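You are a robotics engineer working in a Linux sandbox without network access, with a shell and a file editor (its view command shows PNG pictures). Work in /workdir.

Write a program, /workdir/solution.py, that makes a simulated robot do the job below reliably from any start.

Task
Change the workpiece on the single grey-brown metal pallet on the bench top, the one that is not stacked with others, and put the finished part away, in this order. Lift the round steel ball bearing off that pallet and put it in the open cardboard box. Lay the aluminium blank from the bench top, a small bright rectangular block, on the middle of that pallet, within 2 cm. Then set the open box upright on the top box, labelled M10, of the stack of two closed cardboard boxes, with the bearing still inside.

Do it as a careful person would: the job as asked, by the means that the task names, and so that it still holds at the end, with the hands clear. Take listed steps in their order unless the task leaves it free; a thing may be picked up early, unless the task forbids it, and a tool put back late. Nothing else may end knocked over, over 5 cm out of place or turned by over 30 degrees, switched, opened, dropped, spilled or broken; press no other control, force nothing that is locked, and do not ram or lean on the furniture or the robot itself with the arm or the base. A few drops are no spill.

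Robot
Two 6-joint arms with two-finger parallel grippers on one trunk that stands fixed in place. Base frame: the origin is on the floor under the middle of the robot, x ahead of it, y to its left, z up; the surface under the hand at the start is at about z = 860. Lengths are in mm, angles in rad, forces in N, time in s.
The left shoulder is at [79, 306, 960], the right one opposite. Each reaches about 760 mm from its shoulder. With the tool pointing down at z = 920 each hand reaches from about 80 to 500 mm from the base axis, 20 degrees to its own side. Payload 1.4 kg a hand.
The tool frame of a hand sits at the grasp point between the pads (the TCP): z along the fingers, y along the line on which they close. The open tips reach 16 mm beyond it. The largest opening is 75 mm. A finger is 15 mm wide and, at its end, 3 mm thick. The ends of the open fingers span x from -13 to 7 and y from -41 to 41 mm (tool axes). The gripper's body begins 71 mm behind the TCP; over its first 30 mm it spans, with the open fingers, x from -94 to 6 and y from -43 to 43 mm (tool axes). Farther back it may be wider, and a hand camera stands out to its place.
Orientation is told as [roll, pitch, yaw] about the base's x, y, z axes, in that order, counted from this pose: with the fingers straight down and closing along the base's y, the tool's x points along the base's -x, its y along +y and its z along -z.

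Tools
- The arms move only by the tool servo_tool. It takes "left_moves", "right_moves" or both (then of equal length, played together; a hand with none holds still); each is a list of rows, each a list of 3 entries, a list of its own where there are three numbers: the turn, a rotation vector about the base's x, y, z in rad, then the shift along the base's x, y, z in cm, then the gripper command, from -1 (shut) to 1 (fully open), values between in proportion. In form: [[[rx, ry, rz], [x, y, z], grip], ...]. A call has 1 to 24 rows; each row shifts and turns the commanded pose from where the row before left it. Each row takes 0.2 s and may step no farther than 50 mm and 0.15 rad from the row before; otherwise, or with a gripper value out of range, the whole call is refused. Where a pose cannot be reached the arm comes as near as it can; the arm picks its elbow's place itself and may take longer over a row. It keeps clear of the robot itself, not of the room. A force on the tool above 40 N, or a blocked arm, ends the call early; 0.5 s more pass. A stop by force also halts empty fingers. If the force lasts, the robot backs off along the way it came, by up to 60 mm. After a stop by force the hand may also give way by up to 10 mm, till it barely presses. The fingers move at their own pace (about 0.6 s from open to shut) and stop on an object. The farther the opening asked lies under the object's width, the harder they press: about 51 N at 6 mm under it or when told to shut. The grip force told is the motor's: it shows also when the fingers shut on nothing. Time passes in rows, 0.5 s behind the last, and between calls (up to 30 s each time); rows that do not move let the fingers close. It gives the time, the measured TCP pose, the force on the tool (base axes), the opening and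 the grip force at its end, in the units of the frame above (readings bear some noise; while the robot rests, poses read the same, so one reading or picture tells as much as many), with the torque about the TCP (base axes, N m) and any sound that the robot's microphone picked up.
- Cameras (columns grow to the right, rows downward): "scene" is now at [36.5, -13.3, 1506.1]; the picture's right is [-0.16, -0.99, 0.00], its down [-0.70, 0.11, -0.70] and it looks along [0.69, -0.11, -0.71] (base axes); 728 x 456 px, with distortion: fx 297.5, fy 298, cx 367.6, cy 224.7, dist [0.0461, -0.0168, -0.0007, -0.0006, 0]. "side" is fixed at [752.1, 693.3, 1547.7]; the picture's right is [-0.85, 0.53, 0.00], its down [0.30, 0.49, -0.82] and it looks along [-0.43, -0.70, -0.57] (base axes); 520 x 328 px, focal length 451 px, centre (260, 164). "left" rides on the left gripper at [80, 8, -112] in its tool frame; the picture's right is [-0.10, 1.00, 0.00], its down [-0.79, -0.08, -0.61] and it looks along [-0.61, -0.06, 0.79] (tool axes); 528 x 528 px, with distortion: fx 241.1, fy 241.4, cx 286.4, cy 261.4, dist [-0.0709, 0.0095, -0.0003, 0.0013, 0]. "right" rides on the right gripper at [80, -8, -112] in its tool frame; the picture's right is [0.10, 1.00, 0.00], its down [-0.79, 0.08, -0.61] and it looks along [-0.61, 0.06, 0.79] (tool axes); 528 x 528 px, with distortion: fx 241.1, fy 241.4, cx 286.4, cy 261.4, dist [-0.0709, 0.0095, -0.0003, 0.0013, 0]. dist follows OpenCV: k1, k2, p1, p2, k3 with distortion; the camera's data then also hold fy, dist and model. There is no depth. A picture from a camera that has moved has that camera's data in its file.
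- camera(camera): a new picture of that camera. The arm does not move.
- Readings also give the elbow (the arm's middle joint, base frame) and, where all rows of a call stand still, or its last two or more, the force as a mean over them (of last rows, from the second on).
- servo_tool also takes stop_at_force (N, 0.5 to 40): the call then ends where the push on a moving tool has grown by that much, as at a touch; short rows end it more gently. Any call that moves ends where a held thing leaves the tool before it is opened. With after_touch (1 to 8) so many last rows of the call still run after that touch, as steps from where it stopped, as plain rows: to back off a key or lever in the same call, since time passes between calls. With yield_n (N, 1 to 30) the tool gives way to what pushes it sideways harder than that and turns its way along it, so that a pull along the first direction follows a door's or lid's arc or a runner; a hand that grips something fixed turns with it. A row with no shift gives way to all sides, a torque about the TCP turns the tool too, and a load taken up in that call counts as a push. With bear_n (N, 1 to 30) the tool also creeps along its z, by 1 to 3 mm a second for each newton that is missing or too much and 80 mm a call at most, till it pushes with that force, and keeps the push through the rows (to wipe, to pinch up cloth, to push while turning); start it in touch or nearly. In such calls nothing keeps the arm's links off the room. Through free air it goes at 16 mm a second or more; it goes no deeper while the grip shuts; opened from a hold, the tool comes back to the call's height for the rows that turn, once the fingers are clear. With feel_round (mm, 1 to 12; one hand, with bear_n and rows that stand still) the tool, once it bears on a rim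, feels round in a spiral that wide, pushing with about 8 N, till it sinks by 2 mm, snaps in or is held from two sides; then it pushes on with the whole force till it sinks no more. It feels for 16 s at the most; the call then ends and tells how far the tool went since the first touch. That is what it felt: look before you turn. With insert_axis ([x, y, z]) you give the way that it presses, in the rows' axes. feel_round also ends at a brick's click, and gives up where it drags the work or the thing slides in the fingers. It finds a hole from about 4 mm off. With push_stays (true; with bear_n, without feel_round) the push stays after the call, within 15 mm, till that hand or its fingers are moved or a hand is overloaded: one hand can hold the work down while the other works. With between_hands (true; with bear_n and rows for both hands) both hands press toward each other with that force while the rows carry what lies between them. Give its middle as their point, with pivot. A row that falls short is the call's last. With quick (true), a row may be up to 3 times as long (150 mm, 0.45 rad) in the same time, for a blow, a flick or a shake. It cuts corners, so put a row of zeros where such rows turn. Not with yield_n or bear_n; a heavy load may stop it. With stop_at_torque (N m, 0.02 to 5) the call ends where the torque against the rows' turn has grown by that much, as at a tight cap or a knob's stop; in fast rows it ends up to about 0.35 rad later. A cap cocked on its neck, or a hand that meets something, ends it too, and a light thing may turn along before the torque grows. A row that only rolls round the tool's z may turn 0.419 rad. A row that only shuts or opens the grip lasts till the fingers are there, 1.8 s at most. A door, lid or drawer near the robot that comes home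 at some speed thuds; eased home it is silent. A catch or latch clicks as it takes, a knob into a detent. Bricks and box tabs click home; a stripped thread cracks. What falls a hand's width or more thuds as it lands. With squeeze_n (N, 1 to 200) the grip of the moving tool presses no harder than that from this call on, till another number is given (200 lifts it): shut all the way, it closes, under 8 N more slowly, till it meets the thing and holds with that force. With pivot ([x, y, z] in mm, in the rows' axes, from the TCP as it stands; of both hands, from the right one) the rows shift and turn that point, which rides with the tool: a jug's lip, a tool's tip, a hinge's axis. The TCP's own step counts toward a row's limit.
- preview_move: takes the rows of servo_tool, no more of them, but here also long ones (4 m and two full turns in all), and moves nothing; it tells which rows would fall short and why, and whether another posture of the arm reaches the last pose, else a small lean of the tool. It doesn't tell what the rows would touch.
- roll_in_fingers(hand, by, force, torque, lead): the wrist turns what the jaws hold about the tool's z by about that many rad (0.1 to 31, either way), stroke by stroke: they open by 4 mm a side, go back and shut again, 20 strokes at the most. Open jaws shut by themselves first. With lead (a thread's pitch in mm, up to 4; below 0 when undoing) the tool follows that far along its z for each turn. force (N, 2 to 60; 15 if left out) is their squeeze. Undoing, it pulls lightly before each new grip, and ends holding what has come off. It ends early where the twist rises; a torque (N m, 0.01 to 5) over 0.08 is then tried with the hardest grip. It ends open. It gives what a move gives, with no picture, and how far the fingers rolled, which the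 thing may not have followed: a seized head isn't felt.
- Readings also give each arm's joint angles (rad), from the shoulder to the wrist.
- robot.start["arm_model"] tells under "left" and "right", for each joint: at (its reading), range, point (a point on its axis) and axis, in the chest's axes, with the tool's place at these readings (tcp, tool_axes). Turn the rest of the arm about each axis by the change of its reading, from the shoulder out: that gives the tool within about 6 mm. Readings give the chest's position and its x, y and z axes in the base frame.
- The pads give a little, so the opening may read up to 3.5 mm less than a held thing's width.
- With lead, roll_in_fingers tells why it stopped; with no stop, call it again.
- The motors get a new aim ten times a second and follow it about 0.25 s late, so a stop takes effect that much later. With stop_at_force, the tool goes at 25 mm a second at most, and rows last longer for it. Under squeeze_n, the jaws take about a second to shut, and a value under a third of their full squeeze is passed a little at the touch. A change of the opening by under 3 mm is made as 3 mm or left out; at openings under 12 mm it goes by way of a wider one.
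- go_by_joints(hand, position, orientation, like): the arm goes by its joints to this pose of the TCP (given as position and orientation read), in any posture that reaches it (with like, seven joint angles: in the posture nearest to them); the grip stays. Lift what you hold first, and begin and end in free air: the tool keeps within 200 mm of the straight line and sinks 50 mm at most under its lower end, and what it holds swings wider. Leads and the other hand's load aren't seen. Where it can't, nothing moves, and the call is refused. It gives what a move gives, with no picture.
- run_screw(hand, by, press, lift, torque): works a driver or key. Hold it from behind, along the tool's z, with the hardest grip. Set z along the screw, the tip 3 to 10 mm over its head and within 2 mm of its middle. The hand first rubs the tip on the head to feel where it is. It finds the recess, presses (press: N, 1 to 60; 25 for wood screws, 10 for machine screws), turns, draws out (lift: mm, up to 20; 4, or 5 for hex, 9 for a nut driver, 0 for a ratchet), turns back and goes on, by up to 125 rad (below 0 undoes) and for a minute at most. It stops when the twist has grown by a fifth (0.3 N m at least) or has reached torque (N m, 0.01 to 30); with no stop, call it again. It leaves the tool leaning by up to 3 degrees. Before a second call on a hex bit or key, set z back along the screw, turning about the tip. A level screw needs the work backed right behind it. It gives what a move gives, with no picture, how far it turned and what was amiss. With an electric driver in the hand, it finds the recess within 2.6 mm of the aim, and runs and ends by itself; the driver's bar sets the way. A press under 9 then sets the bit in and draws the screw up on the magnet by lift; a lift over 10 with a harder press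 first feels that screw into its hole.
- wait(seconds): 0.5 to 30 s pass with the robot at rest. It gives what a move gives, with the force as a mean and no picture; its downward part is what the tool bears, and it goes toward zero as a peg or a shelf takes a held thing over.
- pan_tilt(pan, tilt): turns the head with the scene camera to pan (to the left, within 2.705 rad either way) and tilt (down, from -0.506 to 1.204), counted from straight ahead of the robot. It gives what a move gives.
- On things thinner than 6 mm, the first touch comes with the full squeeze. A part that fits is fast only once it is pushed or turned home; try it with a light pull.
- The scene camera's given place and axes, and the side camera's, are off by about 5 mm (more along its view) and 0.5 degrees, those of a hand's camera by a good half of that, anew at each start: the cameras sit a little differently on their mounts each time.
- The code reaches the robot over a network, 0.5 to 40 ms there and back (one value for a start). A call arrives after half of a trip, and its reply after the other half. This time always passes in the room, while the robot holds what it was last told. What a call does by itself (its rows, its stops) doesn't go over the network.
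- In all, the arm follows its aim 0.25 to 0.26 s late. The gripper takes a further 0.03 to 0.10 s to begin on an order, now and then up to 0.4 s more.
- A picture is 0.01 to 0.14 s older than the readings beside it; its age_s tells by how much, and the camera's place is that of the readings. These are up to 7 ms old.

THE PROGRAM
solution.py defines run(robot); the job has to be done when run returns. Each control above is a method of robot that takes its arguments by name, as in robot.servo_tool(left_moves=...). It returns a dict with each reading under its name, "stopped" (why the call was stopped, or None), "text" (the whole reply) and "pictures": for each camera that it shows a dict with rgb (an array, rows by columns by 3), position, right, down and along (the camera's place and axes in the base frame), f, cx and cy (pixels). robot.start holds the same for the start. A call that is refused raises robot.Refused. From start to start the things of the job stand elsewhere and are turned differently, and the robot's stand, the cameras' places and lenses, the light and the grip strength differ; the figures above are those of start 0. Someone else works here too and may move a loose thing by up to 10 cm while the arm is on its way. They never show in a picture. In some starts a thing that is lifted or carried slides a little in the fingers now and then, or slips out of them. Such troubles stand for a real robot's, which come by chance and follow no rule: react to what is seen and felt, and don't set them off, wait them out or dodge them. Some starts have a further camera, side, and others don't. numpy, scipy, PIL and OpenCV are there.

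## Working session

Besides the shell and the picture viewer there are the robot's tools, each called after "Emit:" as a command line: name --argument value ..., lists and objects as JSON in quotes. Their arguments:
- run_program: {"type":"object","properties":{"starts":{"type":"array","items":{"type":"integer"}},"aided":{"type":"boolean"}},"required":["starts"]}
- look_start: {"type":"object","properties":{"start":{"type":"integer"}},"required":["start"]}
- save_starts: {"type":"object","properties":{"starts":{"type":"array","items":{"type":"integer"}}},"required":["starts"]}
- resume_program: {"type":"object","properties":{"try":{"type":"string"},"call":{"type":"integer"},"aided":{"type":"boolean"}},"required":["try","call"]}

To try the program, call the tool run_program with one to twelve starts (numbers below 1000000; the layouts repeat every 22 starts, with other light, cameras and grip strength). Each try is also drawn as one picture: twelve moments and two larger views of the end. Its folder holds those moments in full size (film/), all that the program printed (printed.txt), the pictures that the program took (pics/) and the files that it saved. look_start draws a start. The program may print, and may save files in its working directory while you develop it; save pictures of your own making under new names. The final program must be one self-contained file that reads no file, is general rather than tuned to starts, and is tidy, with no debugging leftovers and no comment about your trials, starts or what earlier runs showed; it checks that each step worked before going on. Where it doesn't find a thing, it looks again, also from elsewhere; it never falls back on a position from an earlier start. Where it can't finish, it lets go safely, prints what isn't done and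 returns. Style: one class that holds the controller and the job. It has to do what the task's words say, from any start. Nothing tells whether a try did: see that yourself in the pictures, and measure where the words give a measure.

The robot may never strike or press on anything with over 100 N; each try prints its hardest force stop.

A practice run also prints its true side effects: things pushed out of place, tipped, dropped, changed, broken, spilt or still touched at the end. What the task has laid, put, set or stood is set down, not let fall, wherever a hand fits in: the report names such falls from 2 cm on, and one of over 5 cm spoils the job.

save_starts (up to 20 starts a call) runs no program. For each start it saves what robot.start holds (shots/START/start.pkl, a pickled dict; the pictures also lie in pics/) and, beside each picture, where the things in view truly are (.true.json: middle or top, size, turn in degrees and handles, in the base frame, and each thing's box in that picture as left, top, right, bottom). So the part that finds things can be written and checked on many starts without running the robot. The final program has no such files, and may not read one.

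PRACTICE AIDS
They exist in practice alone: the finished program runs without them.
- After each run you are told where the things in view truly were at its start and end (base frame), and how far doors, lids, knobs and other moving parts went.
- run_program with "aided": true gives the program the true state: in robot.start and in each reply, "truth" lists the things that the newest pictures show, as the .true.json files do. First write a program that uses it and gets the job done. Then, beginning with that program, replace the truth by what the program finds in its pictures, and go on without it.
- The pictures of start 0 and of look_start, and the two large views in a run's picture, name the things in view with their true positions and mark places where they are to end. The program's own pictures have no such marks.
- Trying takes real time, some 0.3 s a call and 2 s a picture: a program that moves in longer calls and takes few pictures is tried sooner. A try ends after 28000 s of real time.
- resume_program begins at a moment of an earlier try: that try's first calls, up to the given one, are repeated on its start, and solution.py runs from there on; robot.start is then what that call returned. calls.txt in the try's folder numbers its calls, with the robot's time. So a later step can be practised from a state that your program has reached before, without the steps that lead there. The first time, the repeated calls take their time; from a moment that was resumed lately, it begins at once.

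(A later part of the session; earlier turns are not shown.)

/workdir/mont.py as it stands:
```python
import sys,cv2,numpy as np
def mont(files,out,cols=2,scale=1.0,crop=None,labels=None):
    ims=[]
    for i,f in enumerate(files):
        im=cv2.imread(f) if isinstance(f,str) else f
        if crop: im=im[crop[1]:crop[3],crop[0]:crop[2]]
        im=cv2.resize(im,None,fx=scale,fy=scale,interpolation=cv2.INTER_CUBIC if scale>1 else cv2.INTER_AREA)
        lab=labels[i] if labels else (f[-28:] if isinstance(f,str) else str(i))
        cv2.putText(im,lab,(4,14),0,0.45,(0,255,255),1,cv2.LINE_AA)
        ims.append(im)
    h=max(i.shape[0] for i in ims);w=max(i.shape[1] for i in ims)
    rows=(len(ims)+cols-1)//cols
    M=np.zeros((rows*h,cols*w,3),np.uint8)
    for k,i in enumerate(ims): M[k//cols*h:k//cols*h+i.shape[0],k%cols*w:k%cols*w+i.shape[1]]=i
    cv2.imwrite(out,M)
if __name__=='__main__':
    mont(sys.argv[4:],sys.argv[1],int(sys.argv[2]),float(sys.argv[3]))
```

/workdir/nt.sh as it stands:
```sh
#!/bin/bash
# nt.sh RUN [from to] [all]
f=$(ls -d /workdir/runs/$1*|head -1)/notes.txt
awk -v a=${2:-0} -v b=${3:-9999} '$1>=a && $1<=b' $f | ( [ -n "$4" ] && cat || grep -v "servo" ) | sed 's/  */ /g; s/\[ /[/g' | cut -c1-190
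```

Emit:
run_program --starts '[36,35,23,38,22,26,37,34,32,41]' --aided true

```text
start 36: the program ran to its end; ended at 1770 s after 564 calls; force stops 0; side effects: none; picture: runs/029_start36/film.png
truly, at the start (base frame, mm): ball bearing middle [570.0, -270.0, 899.0], turned 0.0 degrees; packing box middle [677.0, -8.0, 900.0], turned -158.0 degrees; aluminium blank middle [494.0, -93.0, 870.0], turned 18.0 degrees; pallet middle [561.0, -270.0, 876.0], turned 0.0 degrees; stud box middle [580.0, 270.0, 965.0], turned 0.0 degrees; stud box middle [580.0, 270.0, 895.0], turned 90.0 degrees; dowel pin middle [720.0, -305.0, 895.0], turned 0.0 degrees; dowel pin middle [720.0, -350.0, 895.0], turned 0.0 degrees; dowel block middle [720.0, -350.0, 875.0], turned -90.0 degrees; dowel pin middle [750.0, -250.0, 887.0], turned 0.0 degrees; middle bench drawer middle [583.0, -50.0, 711.0], slid to 0.0 (shut 0.0, open 380.0); left bench drawer middle [583.0, 503.0, 711.0], slid to 0.0 (shut 0.0, open 380.0); right bench drawer middle [583.0, -603.0, 711.0], slid to 0.0 (shut 0.0, open 380.0); job card middle [740.0, -580.0, 860.0], turned -90.0 degrees
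truly, at the end (base frame, mm): ball bearing middle [667.0, 51.0, 871.0], turned 119.0 degrees; packing box middle [652.0, 55.0, 900.0], turned 30.0 degrees; aluminium blank middle [463.0, -32.0, 870.0], turned 30.0 degrees; pallet middle [561.0, -270.0, 876.0], turned 0.0 degrees; stud box middle [580.0, 270.0, 965.0], turned 0.0 degrees
truly, parts that move: middle bench drawer slides from 0 (shut) to 380 (open) mm: 0 at the start, 0 to 0 on the way, 0 at the end; left bench drawer slides from 0 (shut) to 380 (open) mm: 0 at the start, 0 to 0 on the way, 0 at the end; right bench drawer slides from 0 (shut) to 380 (open) mm: 0 at the start, 0 to 0 on the way, 0 at the end; heater switch turns from 0 (shut) to 90 (open) degrees: 0 at the start, 0 to 0 on the way, 0 at the end; bench scale tare button slides from 0 (shut) to 2 (open) mm: -0 at the start, -0 to -0 on the way, -0 at the end
Setback: the right hand doesn't see the blank where it was
Setback: the right hand was stopped: its fingers are empty
Setback: the bearing isn't seen to rest on the box
Not done: blank onto the pallet, box onto the stack

start 35: the program ran to its end; ended at 1940 s after 384 calls; force stops 0; side effects: blank was dropped, not set down; picture: runs/029_start35/film.png
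truly, at the start (base frame, mm): ball bearing middle [570.0, -270.0, 899.0], turned 0.0 degrees; packing box middle [713.0, 18.0, 900.0], turned 91.0 degrees; aluminium blank middle [432.0, -89.0, 870.0], turned 106.0 degrees; pallet middle [561.0, -270.0, 876.0], turned 0.0 degrees; stud box middle [580.0, 270.0, 965.0], turned 0.0 degrees; stud box middle [580.0, 270.0, 895.0], turned 90.0 degrees; dowel pin middle [720.0, -305.0, 895.0], turned 0.0 degrees; dowel pin middle [720.0, -350.0, 895.0], turned 0.0 degrees; dowel block middle [720.0, -350.0, 875.0], turned -90.0 degrees; dowel pin middle [750.0, -250.0, 887.0], turned 0.0 degrees; middle bench drawer middle [583.0, -50.0, 711.0], slid to 0.0 (shut 0.0, open 380.0); left bench drawer middle [583.0, 503.0, 711.0], slid to 0.0 (shut 0.0, open 380.0); right bench drawer middle [583.0, -603.0, 711.0], slid to 0.0 (shut 0.0, open 380.0); job card middle [740.0, -580.0, 860.0], turned -90.0 degrees
truly, at the end (base frame, mm): ball bearing middle [544.0, -34.0, 871.0], turned 24.0 degrees; packing box middle [546.0, -34.0, 900.0], turned 105.0 degrees; aluminium blank middle [59.0, -170.0, 66.0], turned -117.0 degrees; pallet middle [561.0, -270.0, 876.0], turned 0.0 degrees; stud box middle [580.0, 270.0, 965.0], turned 0.0 degrees
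truly, parts that move: middle bench drawer slides from 0 (shut) to 380 (open) mm: 0 at the start, 0 to 0 on the way, 0 at the end; left bench drawer slides from 0 (shut) to 380 (open) mm: 0 at the start, 0 to 0 on the way, 0 at the end; right bench drawer slides from 0 (shut) to 380 (open) mm: 0 at the start, 0 to 0 on the way, 0 at the end; heater switch turns from 0 (shut) to 90 (open) degrees: 0 at the start, 0 to 0 on the way, 0 at the end; gauge lifting handle slides from 0 (shut) to 42 (open) mm: -0 at the start, -0 to -0 on the way, -0 at the end; cell stop button slides from 0 (shut) to 6 (open) mm: 0 at the start, 0 to 0 on the way, 0 at the end; reset button slides from 0 (shut) to 4 (open) mm: -0 at the start, -0 to -0 on the way, -0 at the end; bench scale tare button slides from 0 (shut) to 2 (open) mm: -0 at the start, -0 to -0 on the way, -0 at the end
Setback: the right hand was stopped: its fingers are empty
Setback: the blank cannot be taken to the pallet
Setback: the blank cannot be taken to the pallet
Setback: the blank cannot be taken to the pallet
Setback: the blank cannot be taken to the pallet
Setback: the blank cannot be taken to the pallet
Setback: the blank cannot be taken to the pallet
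Setback: the blank cannot be taken to the pallet
Setback: the blank cannot be taken to the pallet
Setback: the blank cannot be taken to the pallet
Cannot find the blank
Setback: the blank cannot be taken to the pallet
Setback: the blank cannot be taken to the pallet
Setback: the blank cannot be taken to the pallet
Setback: the blank cannot be taken to the pallet
Setback: the blank cannot be taken to the pallet
Setback: the blank cannot be taken to the pallet
Setback: the blank cannot be taken to the pallet
Not done: blank onto the pallet, box onto the stack

start 23: the program ran to its end; ended at 531 s after 292 calls; force stops 0; side effects: none; picture: runs/029_start23/film.png
truly, at the start (base frame, mm): ball bearing middle [520.0, -220.0, 899.0], turned 0.0 degrees; packing box middle [571.0, 32.0, 900.0], turned -19.0 degrees; aluminium blank middle [391.0, 69.0, 870.0], turned 51.0 degrees; pallet middle [511.0, -220.0, 876.0], turned 0.0 degrees; stud box middle [530.0, 320.0, 965.0], turned 0.0 degrees; stud box middle [530.0, 320.0, 895.0], turned 90.0 degrees; dowel pin middle [670.0, -300.0, 895.0], turned 0.0 degrees; dowel block middle [670.0, -300.0, 875.0], turned -90.0 degrees; dowel pin middle [670.0, -255.0, 895.0], turned 0.0 degrees; right bench drawer middle [533.0, -553.0, 711.0], slid to 0.0 (shut 0.0, open 380.0); left bench drawer middle [533.0, 553.0, 711.0], slid to 0.0 (shut 0.0, open 380.0); dowel pin middle [700.0, -200.0, 887.0], turned 0.0 degrees; middle bench drawer middle [533.0, 0.0, 711.0], slid to 0.0 (shut 0.0, open 380.0); job card middle [690.0, -530.0, 860.0], turned -90.0 degrees
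truly, at the end (base frame, mm): ball bearing middle [531.0, 320.0, 1011.0], turned 88.0 degrees; packing box middle [530.0, 323.0, 1040.0], turned 0.0 degrees; aluminium blank middle [519.0, -219.0, 902.0], turned -81.0 degrees; pallet middle [511.0, -220.0, 876.0], turned 0.0 degrees; stud box middle [530.0, 320.0, 965.0], turned 0.0 degrees; stud box middle [530.0, 320.0, 895.0], turned 90.0 degrees
truly, parts that move: right bench drawer slides from 0 (shut) to 380 (open) mm: 0 at the start, 0 to 0 on the way, 0 at the end; left bench drawer slides from 0 (shut) to 380 (open) mm: 0 at the start, 0 to 0 on the way, 0 at the end; middle bench drawer slides from 0 (shut) to 380 (open) mm: 0 at the start, 0 to 0 on the way, 0 at the end; heater switch turns from 0 (shut) to 90 (open) degrees: 0 at the start, 0 to 0 on the way, 0 at the end; gauge lifting handle slides from 0 (shut) to 42 (open) mm: -0 at the start, -0 to -0 on the way, -0 at the end
Setback: the bearing isn't where it was
Setback: the right hand was stopped: its fingers are empty
Setback: the right hand was stopped: stopped in row 6 (right hand): the held thing left the tool; the commanded pose is now the measured one
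Setback: the right hand was stopped: stopped in row 6 (right hand): the held thing left the tool; the commanded pose is now the measured one
Setback: the right hand stays 34 mm off its aim
The job is done.

start 38: the program ran to its end; ended at 1288 s after 257 calls; force stops 0; side effects: blank was dropped, not set down; aluminium blank was let fall 8 cm into its place; picture: runs/029_start38/film.png
truly, at the start (base frame, mm): ball bearing middle [570.0, -270.0, 899.0], turned 0.0 degrees; packing box middle [647.0, 11.0, 900.0], turned 16.0 degrees; aluminium blank middle [441.0, -50.0, 870.0], turned 68.0 degrees; pallet middle [561.0, -270.0, 876.0], turned 0.0 degrees; stud box middle [580.0, 270.0, 965.0], turned 0.0 degrees; stud box middle [580.0, 270.0, 895.0], turned 90.0 degrees; dowel pin middle [720.0, -305.0, 895.0], turned 0.0 degrees; dowel pin middle [720.0, -350.0, 895.0], turned 0.0 degrees; dowel block middle [720.0, -350.0, 875.0], turned -90.0 degrees; middle bench drawer middle [583.0, -50.0, 711.0], slid to 0.0 (shut 0.0, open 380.0); dowel pin middle [750.0, -250.0, 887.0], turned 0.0 degrees; left bench drawer middle [583.0, 503.0, 711.0], slid to 0.0 (shut 0.0, open 380.0); right bench drawer middle [583.0, -603.0, 711.0], slid to 0.0 (shut 0.0, open 380.0); job card middle [740.0, -580.0, 860.0], turned -90.0 degrees
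truly, at the end (base frame, mm): ball bearing middle [582.0, -43.0, 871.0], turned 8.0 degrees; packing box middle [586.0, -45.0, 900.0], turned 90.0 degrees; aluminium blank middle [484.0, -138.0, 894.0], turned 105.0 degrees; pallet middle [561.0, -270.0, 876.0], turned 0.0 degrees; stud box middle [580.0, 270.0, 965.0], turned 0.0 degrees
truly, parts that move: middle bench drawer slides from 0 (shut) to 380 (open) mm: 0 at the start, 0 to 0 on the way, 0 at the end; left bench drawer slides from 0 (shut) to 380 (open) mm: 0 at the start, 0 to 0 on the way, 0 at the end; right bench drawer slides from 0 (shut) to 380 (open) mm: 0 at the start, 0 to 0 on the way, 0 at the end; heater switch turns from 0 (shut) to 90 (open) degrees: 0 at the start, 0 to 0 on the way, 0 at the end; bench scale tare button slides from 0 (shut) to 2 (open) mm: -0 at the start, -0 to -0 on the way, -0 at the end
Setback: the blank isn't where it was
Setback: the right hand was stopped: its fingers are empty
Cannot find the blank
Cannot find the blank
Cannot find the blank
Not done: blank onto the pallet, box onto the stack

start 22: the program ran to its end; ended at 223 s after 140 calls; force stops 0; side effects: none; picture: runs/029_start22/film.png
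truly, at the start (base frame, mm): ball bearing middle [470.0, -320.0, 899.0], turned 0.0 degrees; packing box middle [544.0, -12.0, 900.0], turned -27.0 degrees; aluminium blank middle [365.0, -88.0, 870.0], turned -3.0 degrees; pallet middle [461.0, -320.0, 876.0], turned 0.0 degrees; stud box middle [480.0, 220.0, 965.0], turned 0.0 degrees; left bench drawer middle [483.0, 453.0, 711.0], slid to 0.0 (shut 0.0, open 380.0); stud box middle [480.0, 220.0, 895.0], turned 90.0 degrees; sanding block middle [630.0, 580.0, 875.0], turned -80.0 degrees; dowel pin middle [620.0, -355.0, 895.0], turned 0.0 degrees; middle bench drawer middle [483.0, -100.0, 711.0], slid to 0.0 (shut 0.0, open 380.0); dowel pin middle [620.0, -400.0, 895.0], turned 0.0 degrees; dowel block middle [620.0, -400.0, 875.0], turned -90.0 degrees; dowel pin middle [650.0, -300.0, 887.0], turned 0.0 degrees; steel plate middle [655.0, 720.0, 870.0], turned 0.0 degrees; marker start button middle [782.0, 530.0, 900.0], slid to -0.0 (shut 0.0, open 4.0); right bench drawer middle [483.0, -653.0, 711.0], slid to 0.0 (shut 0.0, open 380.0)
truly, at the end (base frame, mm): ball bearing middle [480.0, 270.0, 1011.0], turned 74.0 degrees; packing box middle [480.0, 220.0, 1040.0], turned 1.0 degrees; aluminium blank middle [470.0, -319.0, 902.0], turned -95.0 degrees; pallet middle [461.0, -320.0, 876.0], turned 0.0 degrees; stud box middle [480.0, 220.0, 965.0], turned 0.0 degrees; stud box middle [480.0, 220.0, 895.0], turned 90.0 degrees
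truly, parts that move: left bench drawer slides from 0 (shut) to 380 (open) mm: 0 at the start, 0 to 0 on the way, 0 at the end; middle bench drawer slides from 0 (shut) to 380 (open) mm: 0 at the start, 0 to 0 on the way, 0 at the end; marker start button slides from 0 (shut) to 4 (open) mm: -0 at the start, -0 to -0 on the way, -0 at the end; right bench drawer slides from 0 (shut) to 380 (open) mm: 0 at the start, 0 to 0 on the way, 0 at the end; heater switch turns from 0 (shut) to 90 (open) degrees: 0 at the start, 0 to 0 on the way, 0 at the end; cell stop button slides from 0 (shut) to 6 (open) mm: 0 at the start, 0 to 0 on the way, 0 at the end; gauge lifting handle slides from 0 (shut) to 42 (open) mm: -0 at the start, -0 to -0 on the way, -0 at the end
The job is done.

start 26: the program ran to its end; ended at 321 s after 210 calls; force stops 0; side effects: none; picture: runs/029_start26/film.png
truly, at the start (base frame, mm): ball bearing middle [570.0, -270.0, 899.0], turned 0.0 degrees; packing box middle [607.0, 11.0, 900.0], turned 96.0 degrees; aluminium blank middle [437.0, -64.0, 870.0], turned 137.0 degrees; pallet middle [561.0, -270.0, 876.0], turned 0.0 degrees; stud box middle [580.0, 270.0, 965.0], turned 0.0 degrees; stud box middle [580.0, 270.0, 895.0], turned 90.0 degrees; dowel pin middle [720.0, -305.0, 895.0], turned 0.0 degrees; dowel pin middle [720.0, -350.0, 895.0], turned 0.0 degrees; dowel block middle [720.0, -350.0, 875.0], turned -90.0 degrees; dowel pin middle [750.0, -250.0, 887.0], turned 0.0 degrees; middle bench drawer middle [583.0, -50.0, 711.0], slid to 0.0 (shut 0.0, open 380.0); left bench drawer middle [583.0, 503.0, 711.0], slid to 0.0 (shut 0.0, open 380.0); right bench drawer middle [583.0, -603.0,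 711.0], slid to 0.0 (shut 0.0, open 380.0); job card middle [740.0, -580.0, 860.0], turned -90.0 degrees
truly, at the end (base frame, mm): ball bearing middle [580.0, 273.0, 1011.0], turned 74.0 degrees; packing box middle [579.0, 271.0, 1040.0], turned -179.0 degrees; aluminium blank middle [571.0, -272.0, 902.0], turned 94.0 degrees; pallet middle [561.0, -270.0, 876.0], turned 0.0 degrees; stud box middle [580.0, 270.0, 965.0], turned 0.0 degrees
truly, parts that move: middle bench drawer slides from 0 (shut) to 380 (open) mm: 0 at the start, 0 to 0 on the way, 0 at the end; left bench drawer slides from 0 (shut) to 380 (open) mm: 0 at the start, 0 to 0 on the way, 0 at the end; right bench drawer slides from 0 (shut) to 380 (open) mm: 0 at the start, 0 to 0 on the way, 0 at the end; heater switch turns from 0 (shut) to 90 (open) degrees: 0 at the start, 0 to 0 on the way, 0 at the end; cell stop button slides from 0 (shut) to 6 (open) mm: 0 at the start, 0 to 0 on the way, 0 at the end; gauge lifting handle slides from 0 (shut) to 42 (open) mm: -0 at the start, -0 to -0 on the way, -0 at the end
Setback: the bearing isn't where it was
Setback: the right hand was stopped: stopped in row 3 (right hand): the held thing left the tool; the commanded pose is now the measured one
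The job is done.

start 37: the program ran to its end; ended at 636 s after 289 calls; force stops 0; side effects: none; picture: runs/029_start37/film.png
truly, at the start (base frame, mm): ball bearing middle [570.0, -270.0, 899.0], turned 0.0 degrees; packing box middle [701.0, -7.0, 900.0], turned -68.0 degrees; aluminium blank middle [520.0, -122.0, 870.0], turned -92.0 degrees; pallet middle [561.0, -270.0, 876.0], turned 0.0 degrees; stud box middle [580.0, 270.0, 965.0], turned 0.0 degrees; stud box middle [580.0, 270.0, 895.0], turned 90.0 degrees; dowel pin middle [720.0, -305.0, 895.0], turned 0.0 degrees; dowel pin middle [720.0, -350.0, 895.0], turned 0.0 degrees; dowel block middle [720.0, -350.0, 875.0], turned -90.0 degrees; middle bench drawer middle [583.0, -50.0, 711.0], slid to 0.0 (shut 0.0, open 380.0); dowel pin middle [750.0, -250.0, 887.0], turned 0.0 degrees; left bench drawer middle [583.0, 503.0, 711.0], slid to 0.0 (shut 0.0, open 380.0); right bench drawer middle [583.0, -603.0, 711.0], slid to 0.0 (shut 0.0, open 380.0); job card middle [740.0, -580.0, 860.0], turned -90.0 degrees
truly, at the end (base frame, mm): ball bearing middle [579.0, 276.0, 1011.0], turned 38.0 degrees; packing box middle [578.0, 273.0, 1040.0], turned 1.0 degrees; aluminium blank middle [566.0, -268.0, 902.0], turned -177.0 degrees; pallet middle [561.0, -270.0, 876.0], turned 0.0 degrees; stud box middle [580.0, 270.0, 965.0], turned 0.0 degrees
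truly, parts that move: middle bench drawer slides from 0 (shut) to 380 (open) mm: 0 at the start, 0 to 0 on the way, 0 at the end; left bench drawer slides from 0 (shut) to 380 (open) mm: 0 at the start, 0 to 0 on the way, 0 at the end; right bench drawer slides from 0 (shut) to 380 (open) mm: 0 at the start, 0 to 0 on the way, 0 at the end; heater switch turns from 0 (shut) to 90 (open) degrees: 0 at the start, 0 to 0 on the way, 0 at the end; cell stop button slides from 0 (shut) to 6 (open) mm: 0 at the start, 0 to 0 on the way, 0 at the end; gauge lifting handle slides from 0 (shut) to 42 (open) mm: -0 at the start, -0 to -0 on the way, -0 at the end; bench scale tare button slides from 0 (shut) to 2 (open) mm: -0 at the start, -0 to -0 on the way, -0 at the end
Setback: the right hand was stopped: its fingers are empty
Setback: the right hand doesn't see the bearing where it was
The job is done.

start 34: the program ran to its end; ended at 283 s after 190 calls; force stops 0; side effects: none; picture: runs/029_start34/film.png
truly, at the start (base frame, mm): ball bearing middle [470.0, -220.0, 899.0], turned 0.0 degrees; packing box middle [538.0, 18.0, 900.0], turned -23.0 degrees; aluminium blank middle [341.0, -55.0, 870.0], turned -84.0 degrees; pallet middle [461.0, -220.0, 876.0], turned 0.0 degrees; stud box middle [480.0, 320.0, 965.0], turned 0.0 degrees; stud box middle [480.0, 320.0, 895.0], turned 90.0 degrees; dowel pin middle [620.0, -300.0, 895.0], turned 0.0 degrees; dowel block middle [620.0, -300.0, 875.0], turned -90.0 degrees; dowel pin middle [620.0, -255.0, 895.0], turned 0.0 degrees; right bench drawer middle [483.0, -553.0, 711.0], slid to 0.0 (shut 0.0, open 380.0); dowel pin middle [650.0, -200.0, 887.0], turned 0.0 degrees; middle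 bench drawer middle [483.0, 0.0, 711.0], slid to 0.0 (shut 0.0, open 380.0); job card middle [640.0, -530.0, 860.0], turned -90.0 degrees; left bench drawer middle [483.0, 553.0, 711.0], slid to 0.0 (shut 0.0, open 380.0); oil pad tin middle [750.0, -290.0, 869.0], turned -90.0 degrees
truly, at the end (base frame, mm): ball bearing middle [483.0, 320.0, 1011.0], turned 28.0 degrees; packing box middle [482.0, 323.0, 1040.0], turned 0.0 degrees; aluminium blank middle [466.0, -221.0, 902.0], turned -171.0 degrees; pallet middle [461.0, -220.0, 876.0], turned 0.0 degrees; stud box middle [480.0, 320.0, 965.0], turned 0.0 degrees; stud box middle [480.0, 320.0, 895.0], turned 90.0 degrees
truly, parts that move: right bench drawer slides from 0 (shut) to 380 (open) mm: 0 at the start, 0 to 0 on the way, 0 at the end; middle bench drawer slides from 0 (shut) to 380 (open) mm: 0 at the start, 0 to 0 on the way, 0 at the end; left bench drawer slides from 0 (shut) to 380 (open) mm: 0 at the start, 0 to 0 on the way, 0 at the end; heater switch turns from 0 (shut) to 90 (open) degrees: 0 at the start, 0 to 0 on the way, 0 at the end; cell stop button slides from 0 (shut) to 6 (open) mm: 0 at the start, 0 to 0 on the way, 0 at the end; gauge lifting handle slides from 0 (shut) to 42 (open) mm: -0 at the start, -0 to -0 on the way, -0 at the end
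Setback: the right hand was stopped: its fingers are empty
The job is done.

start 32: the program ran to its end; ended at 339 s after 221 calls; force stops 0; side effects: none; picture: runs/029_start32/film.png
truly, at the start (base frame, mm): ball bearing middle [520.0, -220.0, 899.0], turned 0.0 degrees; packing box middle [557.0, 81.0, 900.0], turned 91.0 degrees; aluminium blank middle [386.0, -66.0, 870.0], turned -7.0 degrees; pallet middle [511.0, -220.0, 876.0], turned 0.0 degrees; stud box middle [530.0, 320.0, 965.0], turned 0.0 degrees; stud box middle [530.0, 320.0, 895.0], turned 90.0 degrees; dowel pin middle [670.0, -300.0, 895.0], turned 0.0 degrees; dowel block middle [670.0, -300.0, 875.0], turned -90.0 degrees; dowel pin middle [670.0, -255.0, 895.0], turned 0.0 degrees; left bench drawer middle [533.0, 553.0, 711.0], slid to 0.0 (shut 0.0, open 380.0); right bench drawer middle [533.0, -553.0, 711.0], slid to 0.0 (shut 0.0, open 380.0); dowel pin middle [700.0, -200.0, 887.0], turned 0.0 degrees; middle bench drawer middle [533.0, 0.0, 711.0], slid to 0.0 (shut 0.0, open 380.0); job card middle [690.0, -530.0, 860.0], turned -90.0 degrees
truly, at the end (base frame, mm): ball bearing middle [534.0, 325.0, 1011.0], turned 147.0 degrees; packing box middle [530.0, 326.0, 1040.0], turned -180.0 degrees; aluminium blank middle [517.0, -223.0, 902.0], turned 10.0 degrees; pallet middle [511.0, -220.0, 876.0], turned 0.0 degrees; stud box middle [530.0, 320.0, 965.0], turned 0.0 degrees; stud box middle [530.0, 320.0, 895.0], turned 90.0 degrees
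truly, parts that move: left bench drawer slides from 0 (shut) to 380 (open) mm: 0 at the start, 0 to 0 on the way, 0 at the end; right bench drawer slides from 0 (shut) to 380 (open) mm: 0 at the start, 0 to 0 on the way, 0 at the end; middle bench drawer slides from 0 (shut) to 380 (open) mm: 0 at the start, 0 to 0 on the way, 0 at the end; heater switch turns from 0 (shut) to 90 (open) degrees: 0 at the start, 0 to 0 on the way, 0 at the end; gauge lifting handle slides from 0 (shut) to 42 (open) mm: -0 at the start, -0 to -0 on the way, -0 at the end
Setback: the right hand was stopped: its fingers are empty
The job is done.

start 41: the program ran to its end; ended at 289 s after 195 calls; force stops 0; side effects: none; picture: runs/029_start41/film.png
truly, at the start (base frame, mm): ball bearing middle [470.0, -320.0, 899.0], turned 0.0 degrees; packing box middle [539.0, -44.0, 900.0], turned -139.0 degrees; aluminium blank middle [348.0, -92.0, 870.0], turned -82.0 degrees; pallet middle [461.0, -320.0, 876.0], turned 0.0 degrees; stud box middle [480.0, 220.0, 965.0], turned 0.0 degrees; left bench drawer middle [483.0, 453.0, 711.0], slid to 0.0 (shut 0.0, open 380.0); stud box middle [480.0, 220.0, 895.0], turned 90.0 degrees; sanding block middle [630.0, 580.0, 875.0], turned -80.0 degrees; dowel pin middle [620.0, -355.0, 895.0], turned 0.0 degrees; middle bench drawer middle [483.0, -100.0, 711.0], slid to 0.0 (shut 0.0, open 380.0); dowel pin middle [620.0, -400.0, 895.0], turned 0.0 degrees; dowel block middle [620.0, -400.0, 875.0], turned -90.0 degrees; dowel pin middle [650.0, -300.0, 887.0], turned 0.0 degrees; steel plate middle [655.0, 720.0, 870.0], turned 0.0 degrees; marker start button middle [782.0, 530.0, 900.0], slid to -0.0 (shut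 0.0, open 4.0); right bench drawer middle [483.0, -653.0, 711.0], slid to 0.0 (shut 0.0, open 380.0)
truly, at the end (base frame, mm): ball bearing middle [486.0, 221.0, 1011.0], turned 1.0 degrees; packing box middle [485.0, 219.0, 1040.0], turned -179.0 degrees; aluminium blank middle [469.0, -322.0, 902.0], turned -95.0 degrees; pallet middle [461.0, -320.0, 876.0], turned 0.0 degrees; stud box middle [480.0, 220.0, 965.0], turned 0.0 degrees; stud box middle [480.0, 220.0, 895.0], turned 90.0 degrees
truly, parts that move: left bench drawer slides from 0 (shut) to 380 (open) mm: 0 at the start, 0 to 0 on the way, 0 at the end; middle bench drawer slides from 0 (shut) to 380 (open) mm: 0 at the start, 0 to 0 on the way, 0 at the end; marker start button slides from 0 (shut) to 4 (open) mm: -0 at the start, -0 to -0 on the way, -0 at the end; right bench drawer slides from 0 (shut) to 380 (open) mm: 0 at the start, 0 to 0 on the way, 0 at the end; heater switch turns from 0 (shut) to 90 (open) degrees: 0 at the start, 0 to 0 on the way, 0 at the end; cell stop button slides from 0 (shut) to 6 (open) mm: 0 at the start, 0 to 0 on the way, 0 at the end; reset button slides from 0 (shut) to 4 (open) mm: -0 at the start, -0 to -0 on the way, -0 at the end; gauge lifting handle slides from 0 (shut) to 42 (open) mm: -0 at the start, -0 to -0 on the way, -0 at the end
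Setback: the right hand was stopped: its fingers are empty
The job is done.
```

```bash
cd /workdir/dev; python t_health.py 029 | cut -c1-260; python t_fall.py 029_start36 029_start35 029_start38| grep -v "  bearing" | cut -c1-900; ../nt.sh 029_start36 | grep -v look | sed 's/ [0-9]*\.[0-9] / /' | tr '\n' ';' | cut -c1-2600
```

```text
029_start22 r>kT F13 32 setdown tilt 7; 120 look scene MISS ['top box']
029_start23 br!rk!bk!k!kT F17 72 setdown tilt 16; 117 look scene MISS ['blank']; 119 look scene MISS ['blank']; 121 look scene MISS ['blank']; 123 look right MISS ['blank']; 160 bla tilt 71/0; 209 OFF 34 [ -6.6 -16.9 29.3] margin -0.25; 274 look scene MISS ['t
029_start26 br!r!r>kT F17 106 setdown tilt 7; 203 jump [3.5, -0.3, 6.7]
029_start32 br!brkT F13 116 bea tilt 0/180; 118 bea tilt 0/180; 123 bea tilt 0/180; 126 bea tilt 0/180; 130 bea tilt 1/179; 132 bea tilt 23/157; 135 bea tilt 24/156; 137 bea tilt 24/156; 137 setdown tilt 156; 150 bea tilt 0/180; 214 jump [3.6, 0.8, 5.5]; 218 b
029_start34 r!brkT F15 71 jump [-1.1, 0.9, -7.3]; 105 setdown tilt 8; 183 jump [3.3, 1.4, -3.9]
029_start35 brk!!!!!!!!!!!!!!!!! F14 72 setdown tilt 7; 109 look scene MISS ['blank']; 111 look scene MISS ['blank']; 113 look scene MISS ['blank']; 116 look right MISS ['blank']; 119 look right MISS ['blank']; 121 bla tilt 0/90; 124 look scene MISS ['blank'];
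029_start36 k!k!br!>b>b>b>>>>>>>>> F17 21 look right MISS ['blank']; 54 look scene MISS ['blank']; 56 look scene MISS ['blank']; 58 look scene MISS ['blank']; 60 look right MISS ['blank']; 118 setdown tilt 16; 130 look right MISS ['bearing']; 149 look scene MI
029_start37 br!k>r!rkT F17 29 OFF 14 [ 1.7 0.3 13.7] margin 0.24; 90 look scene MISS ['bearing']; 92 look scene MISS ['bearing']; 94 look scene MISS ['bearing']; 96 look right MISS ['bearing']; 98 look right MISS ['bearing']; 161 look right MISS ['bearing']; 1
029_start38 brk!k! F16 79 setdown tilt 16; 126 look scene MISS ['blank']; 128 look scene MISS ['blank']; 130 look scene MISS ['blank']; 132 look right MISS ['blank']; 135 look right MISS ['blank']; 137 look right MISS ['blank']; 139 look right MISS ['blank']; 
029_start41 br!rkT F14 99 setdown tilt 7
/workdir/runs/029_start35
   blank 6:[432 -89 870] 99:[432 -90 941] 104:FALL tcp[482 -152 982] 109:[ 59 -170  66]
/workdir/runs/029_start36
   blank 6:[494 -93 870] 21:[517 -22 870] 44:[508 -30 937] 49:FALL tcp[517 -150 951] 54:[529 -135 880] 149:[533 -107 880] 208:[530 -81 880] 267:[532 -46 880] 333:[539 -78 880] 355:[521 -50 880] 406:[470 -78 880] 426:[468 -48 880] 459:[461 -15 880] 490:[448 11 880] 513:[466 -17 880] 539:[444  5 880]
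/workdir/runs/029_start38
   blank 6:[441 -50 870] 96:[443 -63 870] 98:[450 -113 870] 116:[448 -112 937] 121:FALL tcp[470 -142 1006] 126:[484 -138 894]
 0 FAULT drop:kedge22; 4 WORK 19; 6 GAUGE left; 9 GAUGE right; 12 PICK blank; 21 SETBACK the right hand doesn't see the blank where it was; 23 WORK 18; 25 GAUGE right; 28 PICK blank; 40 GRASP right blank 40; 44 LAY bench; 49 SETBACK the right hand was stopped: its fingers are empty; 49 RELEASE right; 52 WORK 17; 63 MOVE_BOX bench; 69 GRASP left box 4.0; 76 SET_DOWN left 860.0; 87 RELEASE left; 92 WORK 16; 94 PICK bearing;107 GRASP right bearing 52;111 LAY box;118 SET_DOWN right 864.6092585768488;126 RELEASE right;130 SETBACK the bearing isn't seen to rest on the box;131 WORK 15;133 PUSH blank;147 WORK 14;159 MOVE_BOX bench;170 GRASP left box 4.0;178 SET_DOWN left 860.0;186 RELEASE left;191 WORK 13;193 PUSH blank;206 WORK 12;218 MOVE_BOX bench;226 GRASP left box 4.0;243 SET_DOWN left 860.0;248 RELEASE left;253 WORK 11;255 PUSH blank;265 WORK 10;276 MOVE_BOX bench;289 GRASP left box 4.0;302 SET_DOWN left 860.0;308 RELEASE left;314 WORK 9;316 PUSH blank;331 WORK 8;340 PUSH blank;353 WORK 7;387 PUSH blank;404 WORK 6;414 PUSH blank;424 WORK 5;445 PUSH blank;457 WORK 4;472 PUSH blank;488 WORK 3;500 PUSH blank;511 WORK 2;525 PUSH blank;537 WORK 1;548 PUSH blank;
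```

```bash
cd /workdir/dev; ../nt.sh 029_start36 133 160 all | cut -c1-170;  ../nt.sh 029_start36 340 353 all | cut -c1-170; grep -l "TOPPLE blank" ../runs/*/notes.txt | while read f; do echo $f $(grep -c "TOPPLE blank" $f); done
```

```text
133 339.9 look scene ('top box', 'box', 'pallet', 'bearing') | top 0.83/411 box 0.78/811 pal 0.88/265 low 0.92/240 bla 0.88/108 ; bea 0.98/81 ; top 0.84/411 box 0.77/811 
133 339.9 PUSH blank
134 344.0 servo r 1 ask [0. 0. 0.] got [-0.4 0.9 1.3] at [210.1 -488.8 1091.1] tilt 21 F [-0.4 1.2 -2.4] w 0.0 
135 349.2 servo r 22 ask [309.3 300.3 -127.7] got [302.4 299. -125.9] at [512.6 -189.8 965.2] tilt 32 F [-10. -2. -3.5] w 0.0 
136 349.2 look right () | fin 0.32/370 top 0.79/214 box 0.78/1174 pal 0.92/765 low 0.72/89 bla 0.84/358 | 1.0s
137 351.4 servo r 3 ask [4.9 4.3 -34.2] got [8.1 6.9 -29.2] at [519.8 -183.5 939.6] tilt 33 F [4.3 1.4 2.8] w 0.0 
138 352.1 servo r 1 ask [-3.3 -2.7 -5.1] got [-2.8 -2.2 -7. ] at [517. -185.6 932.6] tilt 32 F [-0.8 -0.2 0.5] w 0.0 
139 352.9 servo r 1 ask [-0.5 -0.5 1.9] got [-0.6 -0.8 -1.4] at [516.4 -186.4 931.2] tilt 32 F [8.4 2.6 2.5] w 0.0 
140 353.6 servo r 1 ask [0.1 0.3 3.3] got [-1.9 0.5 -2. ] at [514.5 -185.9 929.2] tilt 31 F [-1. 0.1 -1.3] w 0.0 
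141 353.6 look right () | fin 0.36/371 top 0.87/165 box 0.85/942 pal 0.91/692 low 0.95/22 bla 0.89/386 | 0.3s
142 355.0 servo r 2 ask [0.8 -0.2 -16.2] got [1.9 0.6 -9.2] at [517.6 -185.2 919.3] tilt 32 F [6.3 3.1 1.8] w 0.0 
143 355.8 servo r 1 ask [-1.1 -0.8 -7. ] got [-1. -1.1 -4.9] at [516.6 -186.3 914.3] tilt 32 F [4.9 1.4 2.1] w 0.0 
144 356.5 servo r 1 ask [-0.1 0.3 -2.1] got [-0.1 0.8 -0.5] at [516.5 -185.5 913.8] tilt 32 F [0.6 -0.3 1.8] w 0.0 
145 358.2 servo r 6 ask [13.2 65.7 -0.9] got [12.6 62.2 -4.5] at [529. -123.2 909.3] tilt 32 F [-6.2 -3.7 -2.3] w 0.0 
146 359.7 servo r 5 ask [0.5 3.6 53.4] got [1. 6.1 51.1] at [530.1 -117.1 960.4] tilt 32 F [1.4 0.1 -1.1] w 0.0 
147 364.7 servo r 22 ask [-323.6 -370.8 118.6] got [-320. -372.5 115.6] at [210.1 -489.7 1076. ] tilt 20 F [0.6 0.2 -1.4] w 0.0 
147 364.7 WORK 14
149 365.7 look scene ('top box', 'box', 'pallet', 'blank', 'bearing') MISS ['blank'] | top 0.83/411 box 0.78/811 pal 0.86/264 low 0.93/240 bea 0.98/86 ; bla 0.46/106 ; bl
151 370.6 look scene ('blank',) MISS ['blank'] | top 0.86/514 box 0.80/891 pal 0.77/243 low 0.94/291 bea 0.99/94 ; bla 0.49/87 | 3.3s
153 375.4 look scene ('blank',) MISS ['blank'] | top 0.77/373 box 0.81/876 pal 0.88/341 low 0.93/228 bea 0.98/93 ; bla 0.44/148 | 3.5s
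154 384.0 servo r 22 ask [287.3 352.8 -91.2] got [281. 351.7 -86.7] at [491.2 -137. 990. ] tilt 24 F [-10.3 -4.6 -4.4] w 0.0 
155 384.8 servo r 1 ask [2.3 3.4 -5.5] got [2.6 4.1 -6. ] at [493.7 -132.9 984. ] tilt 24 F [-9.9 -5.3 -5. ] w 0.0 
156 384.8 look right ('blank',) MISS ['blank'] | 18 fits ; fin 0.26/371 bla 0.52/519 | 20.2s
157 409.9 servo r 22 ask [29.2 -15.3 -28.1] got [28.8 -14.8 -26.5] at [523. -149. 958.7] tilt 32 F [-5.4 -0.2 -2.4] w 0.0 
158 409.9 look right ('blank',) | 9 fits ; fin 0.31/374 box 0.84/665 pal 0.98/505 bla 0.90/367 | bla[2 -4 1] tilt 87/90 14.4s
159 429.4 servo r 22 ask [-319.9 -340.8 121.6] got [-310.7 -341.7 114.8] at [213. -491.2 1072.3] tilt 20 F [0.2 1.9 -4.1] w 0.0 
159 429.4 MOVE_BOX bench
160 438.4 servo l 1 ask [0. 0. 0.] got [0. 0. 0.] at [208.1 491.3 1086.2] tilt 21 F [1. 0.5 -0.4] w 43.9 
340 835.2 servo r 22 ask [-257.4 -379.8 37.8] got [-250.1 -381.4 39.3] at [212.7 -488. 1079.6] tilt 20 F [2. 0.4 2.2] w 0.0 
340 835.2 PUSH blank
341 837.0 servo r 1 ask [0. 0. 0.] got [-0.1 -0. 0. ] at [212.6 -488. 1079.6] tilt 20 F [2.2 0.2 1.5] w 0.0 
342 842.0 servo r 22 ask [359. 365.1 -120.1] got [351.3 366.6 -120.2] at [563.9 -121.4 959.4] tilt 32 F [-10.8 -4.6 -3.6] w 0.0 
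343 842.0 look right () | fin 0.45/374 top 0.86/210 box 0.85/1174 pal 0.90/430 low 0.91/76 bla 0.94/336 | 1.3s
344 844.4 servo r 3 ask [3.3 2.4 -30. ] got [5.8 3.5 -26.1] at [570.4 -118.2 932.1] tilt 33 F [0.6 -0.3 2.6] w 0.0 
345 845.1 servo r 1 ask [-2.5 -1.1 -3.9] got [-1.8 -0.6 -6.3] at [568.6 -118.8 925.8] tilt 32 F [-0.4 -0.4 1.7] w 0.0 
346 845.9 servo r 1 ask [-0.7 -0.5 2.4] got [-2.6 -1.1 -0.3] at [566. -119.9 925.5] tilt 31 F [-5.9 -3.1 -2.2] w 0.0 
347 846.6 servo r 1 ask [1.9 0.6 2.7] got [1.1 0.9 1.2] at [567.1 -119. 926.6] tilt 32 F [-5.5 -2.2 -1.2] w 0.0 
348 846.6 look right () | fin 0.48/375 top 0.87/154 box 0.89/967 pal 0.93/449 low 0.93/19 bla 0.92/351 | 0.2s
349 847.8 servo r 2 ask [0.8 0.1 -20.4] got [3.2 0.9 -13.8] at [570.7 -118.2 912.4] tilt 33 F [2.6 0.6 1.5] w 0.0 
350 848.5 servo r 1 ask [-2.4 -0.8 -6.6] got [-2.1 -0.5 -8.1] at [568.6 -118.7 904.3] tilt 32 F [-5.7 -2.3 0.3] w 0.0 
351 850.2 servo r 6 ask [-42.4 52.8 2.6] got [-42.4 50.9 -8.9] at [526.1 -67.8 895.4] tilt 31 F [2.6 0.4 0.2] w 0.0 
352 852.0 servo r 6 ask [-0. 2.2 61.4] got [-0.2 1.8 60.2] at [526. -66. 955.6] tilt 32 F [-0.3 0. -2. ] w 0.0 
353 856.9 servo r 22 ask [-320.2 -420.3 121.9] got [-317.1 -422. 127.6] at [208.9 -488. 1083.2] tilt 21 F [1.6 0.5 -1.2] w 0.0 
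353 856.9 WORK 7
../runs/016_start63/notes.txt 1
```

```bash
cd /workdir/dev; ../nt.sh 029_start38 121 160 | cut -c1-170; ../nt.sh 029_start35 104 135 | cut -c1-190; python rp.py 3 0.8 029_start38:126,132,135,137 029_start35:121,109
```

```text
121 213.3 SETBACK the right hand was stopped: its fingers are empty
121 213.3 RELEASE right
124 221.0 WORK 15
126 222.0 look scene ('top box', 'box', 'pallet', 'blank', 'bearing') MISS ['blank'] | top 0.86/503 box 0.76/918 pal 0.89/323 bea 0.98/96 low 0.94/294 ; bla 0.42/129 | 4.
128 227.7 look scene ('blank',) MISS ['blank'] | top 0.85/638 box 0.77/961 pal 0.87/300 bea 0.96/101 low 0.93/361 ; bla 0.45/108 ; bla 0.63/163 | 4.3s
130 233.5 look scene ('blank',) MISS ['blank'] | top 0.78/457 box 0.77/1021 pal 0.88/420 bea 0.96/106 low 0.88/279 | 3.2s
132 241.8 look right ('blank',) MISS ['blank'] | 7 fits ; fin 0.93/431 bla 0.54/590 | 16.3s
135 263.9 look right ('blank',) MISS ['blank'] | 15 fits ; fin 0.79/433 bla 0.55/550 | 17.8s
137 286.7 look right ('blank',) MISS ['blank'] | 13 fits ; fin 0.92/429 bla 0.55/383 | 16.6s
139 308.3 look right ('blank',) MISS ['blank'] | 14 fits ; fin 0.93/431 bla 0.59/214 | 15.7s
141 329.1 look right ('blank',) MISS ['blank'] | fin 0.83/432 top 0.90/453 box 0.84/1447 pal 0.90/330 bea 0.98/144 low 0.89/289 ; fin 0.83/432 bla 0.71/275 ; fin 0.83/432
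143 346.1 look right ('blank',) MISS ['blank'] | 8 fits ; fin 0.92/431 bla 0.61/435 | 14.1s
145 365.2 look right ('blank',) MISS ['blank'] | 13 fits ; fin 0.90/433 bla 0.58/517 | 17.6s
147 388.1 look right ('blank',) MISS ['blank'] | fin 0.91/428 box 0.86/1665 pal 0.85/562 bea 0.90/209 ; fin 0.91/428 bla 0.66/106 ; fin 0.91/428 bla 0.66/165 ; fin 0.91/4
151 410.3 look left ('blank',) MISS ['blank'] | 13 fits ; fin 0.94/419 bla 0.70/168 | 15.7s
153 431.0 look left ('blank',) MISS ['blank'] | 14 fits ; fin 0.94/419 bla 0.60/120 | 14.6s
155 450.6 look left ('blank',) MISS ['blank'] | 17 fits ; fin 0.93/419 bla 0.42/411 | 20.3s
157 475.9 look left ('blank',) MISS ['blank'] | 14 fits ; fin 0.85/418 bla 0.36/160 | 16.5s
159 497.4 look left ('blank',) MISS ['blank'] | 13 fits ; fin 0.92/419 bla 0.49/207 | 16.8s
104 177.3 SETBACK the right hand was stopped: its fingers are empty
104 177.3 RELEASE right
107 185.0 WORK 16
109 186.0 look scene ('top box', 'box', 'pallet', 'blank', 'bearing') MISS ['blank'] | top 0.83/487 box 0.78/947 pal 0.88/312 bea 0.99/96 low 0.93/285 ; bla 0.62/190 ; bla 0.42/125 | 4.5s
111 191.9 look scene ('blank',) MISS ['blank'] | top 0.86/606 box 0.81/999 pal 0.88/289 bea 0.97/102 low 0.93/344 ; bla 0.45/104 | 3.9s
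113 197.3 look scene ('blank',) MISS ['blank'] | top 0.77/441 box 0.79/1032 pal 0.86/398 bea 0.98/106 low 0.92/269 | 4.0s
116 207.1 look right ('blank',) MISS ['blank'] | fin 0.91/423 top 0.82/130 box 0.82/1438 pal 0.92/599 bea 0.96/50 low 0.82/151 ; fin 0.91/423 bla 0.43/415 ; fin 0.91/423 bla 0.45/153 ; fin 0
119 227.7 look right ('blank',) MISS ['blank'] | 16 fits ; fin 0.80/422 bla 0.44/851 | 21.6s
121 254.2 look right ('blank',) | 11 fits ; fin 0.91/422 box 0.84/1390 pal 0.90/372 bea 0.94/61 bla 0.82/63 | bla[677 -103 804] tilt 0/90 15.6s
122 274.8 SETBACK the blank cannot be taken to the pallet
122 274.8 WORK 15
124 279.5 look scene ('top box', 'box', 'pallet', 'blank', 'bearing') MISS ['blank'] | bla 0.42/126 ; bla 0.62/190 ; bla 0.45/192 ; bla 0.46/202 | 4.1s
126 284.9 look scene ('blank',) MISS ['blank'] | top 0.86/605 box 0.81/999 pal 0.90/289 bea 0.97/102 low 0.94/344 ; bla 0.45/104 | 3.5s
128 289.9 look scene ('blank',) MISS ['blank'] | top 0.76/441 box 0.79/1034 pal 0.87/400 bea 0.98/106 low 0.89/269 | 3.4s
131 299.1 look right ('blank',) MISS ['blank'] | fin 0.93/423 top 0.84/122 box 0.83/1369 pal 0.93/587 bea 0.96/40 low 0.80/146 ; fin 0.93/423 bla 0.42/413 ; fin 0.93/423 bla 0.46/479 ; fin 0
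134 316.8 look right ('blank',) MISS ['blank'] | 11 fits ; fin 0.82/423 bla 0.45/280 | 16.9s
```

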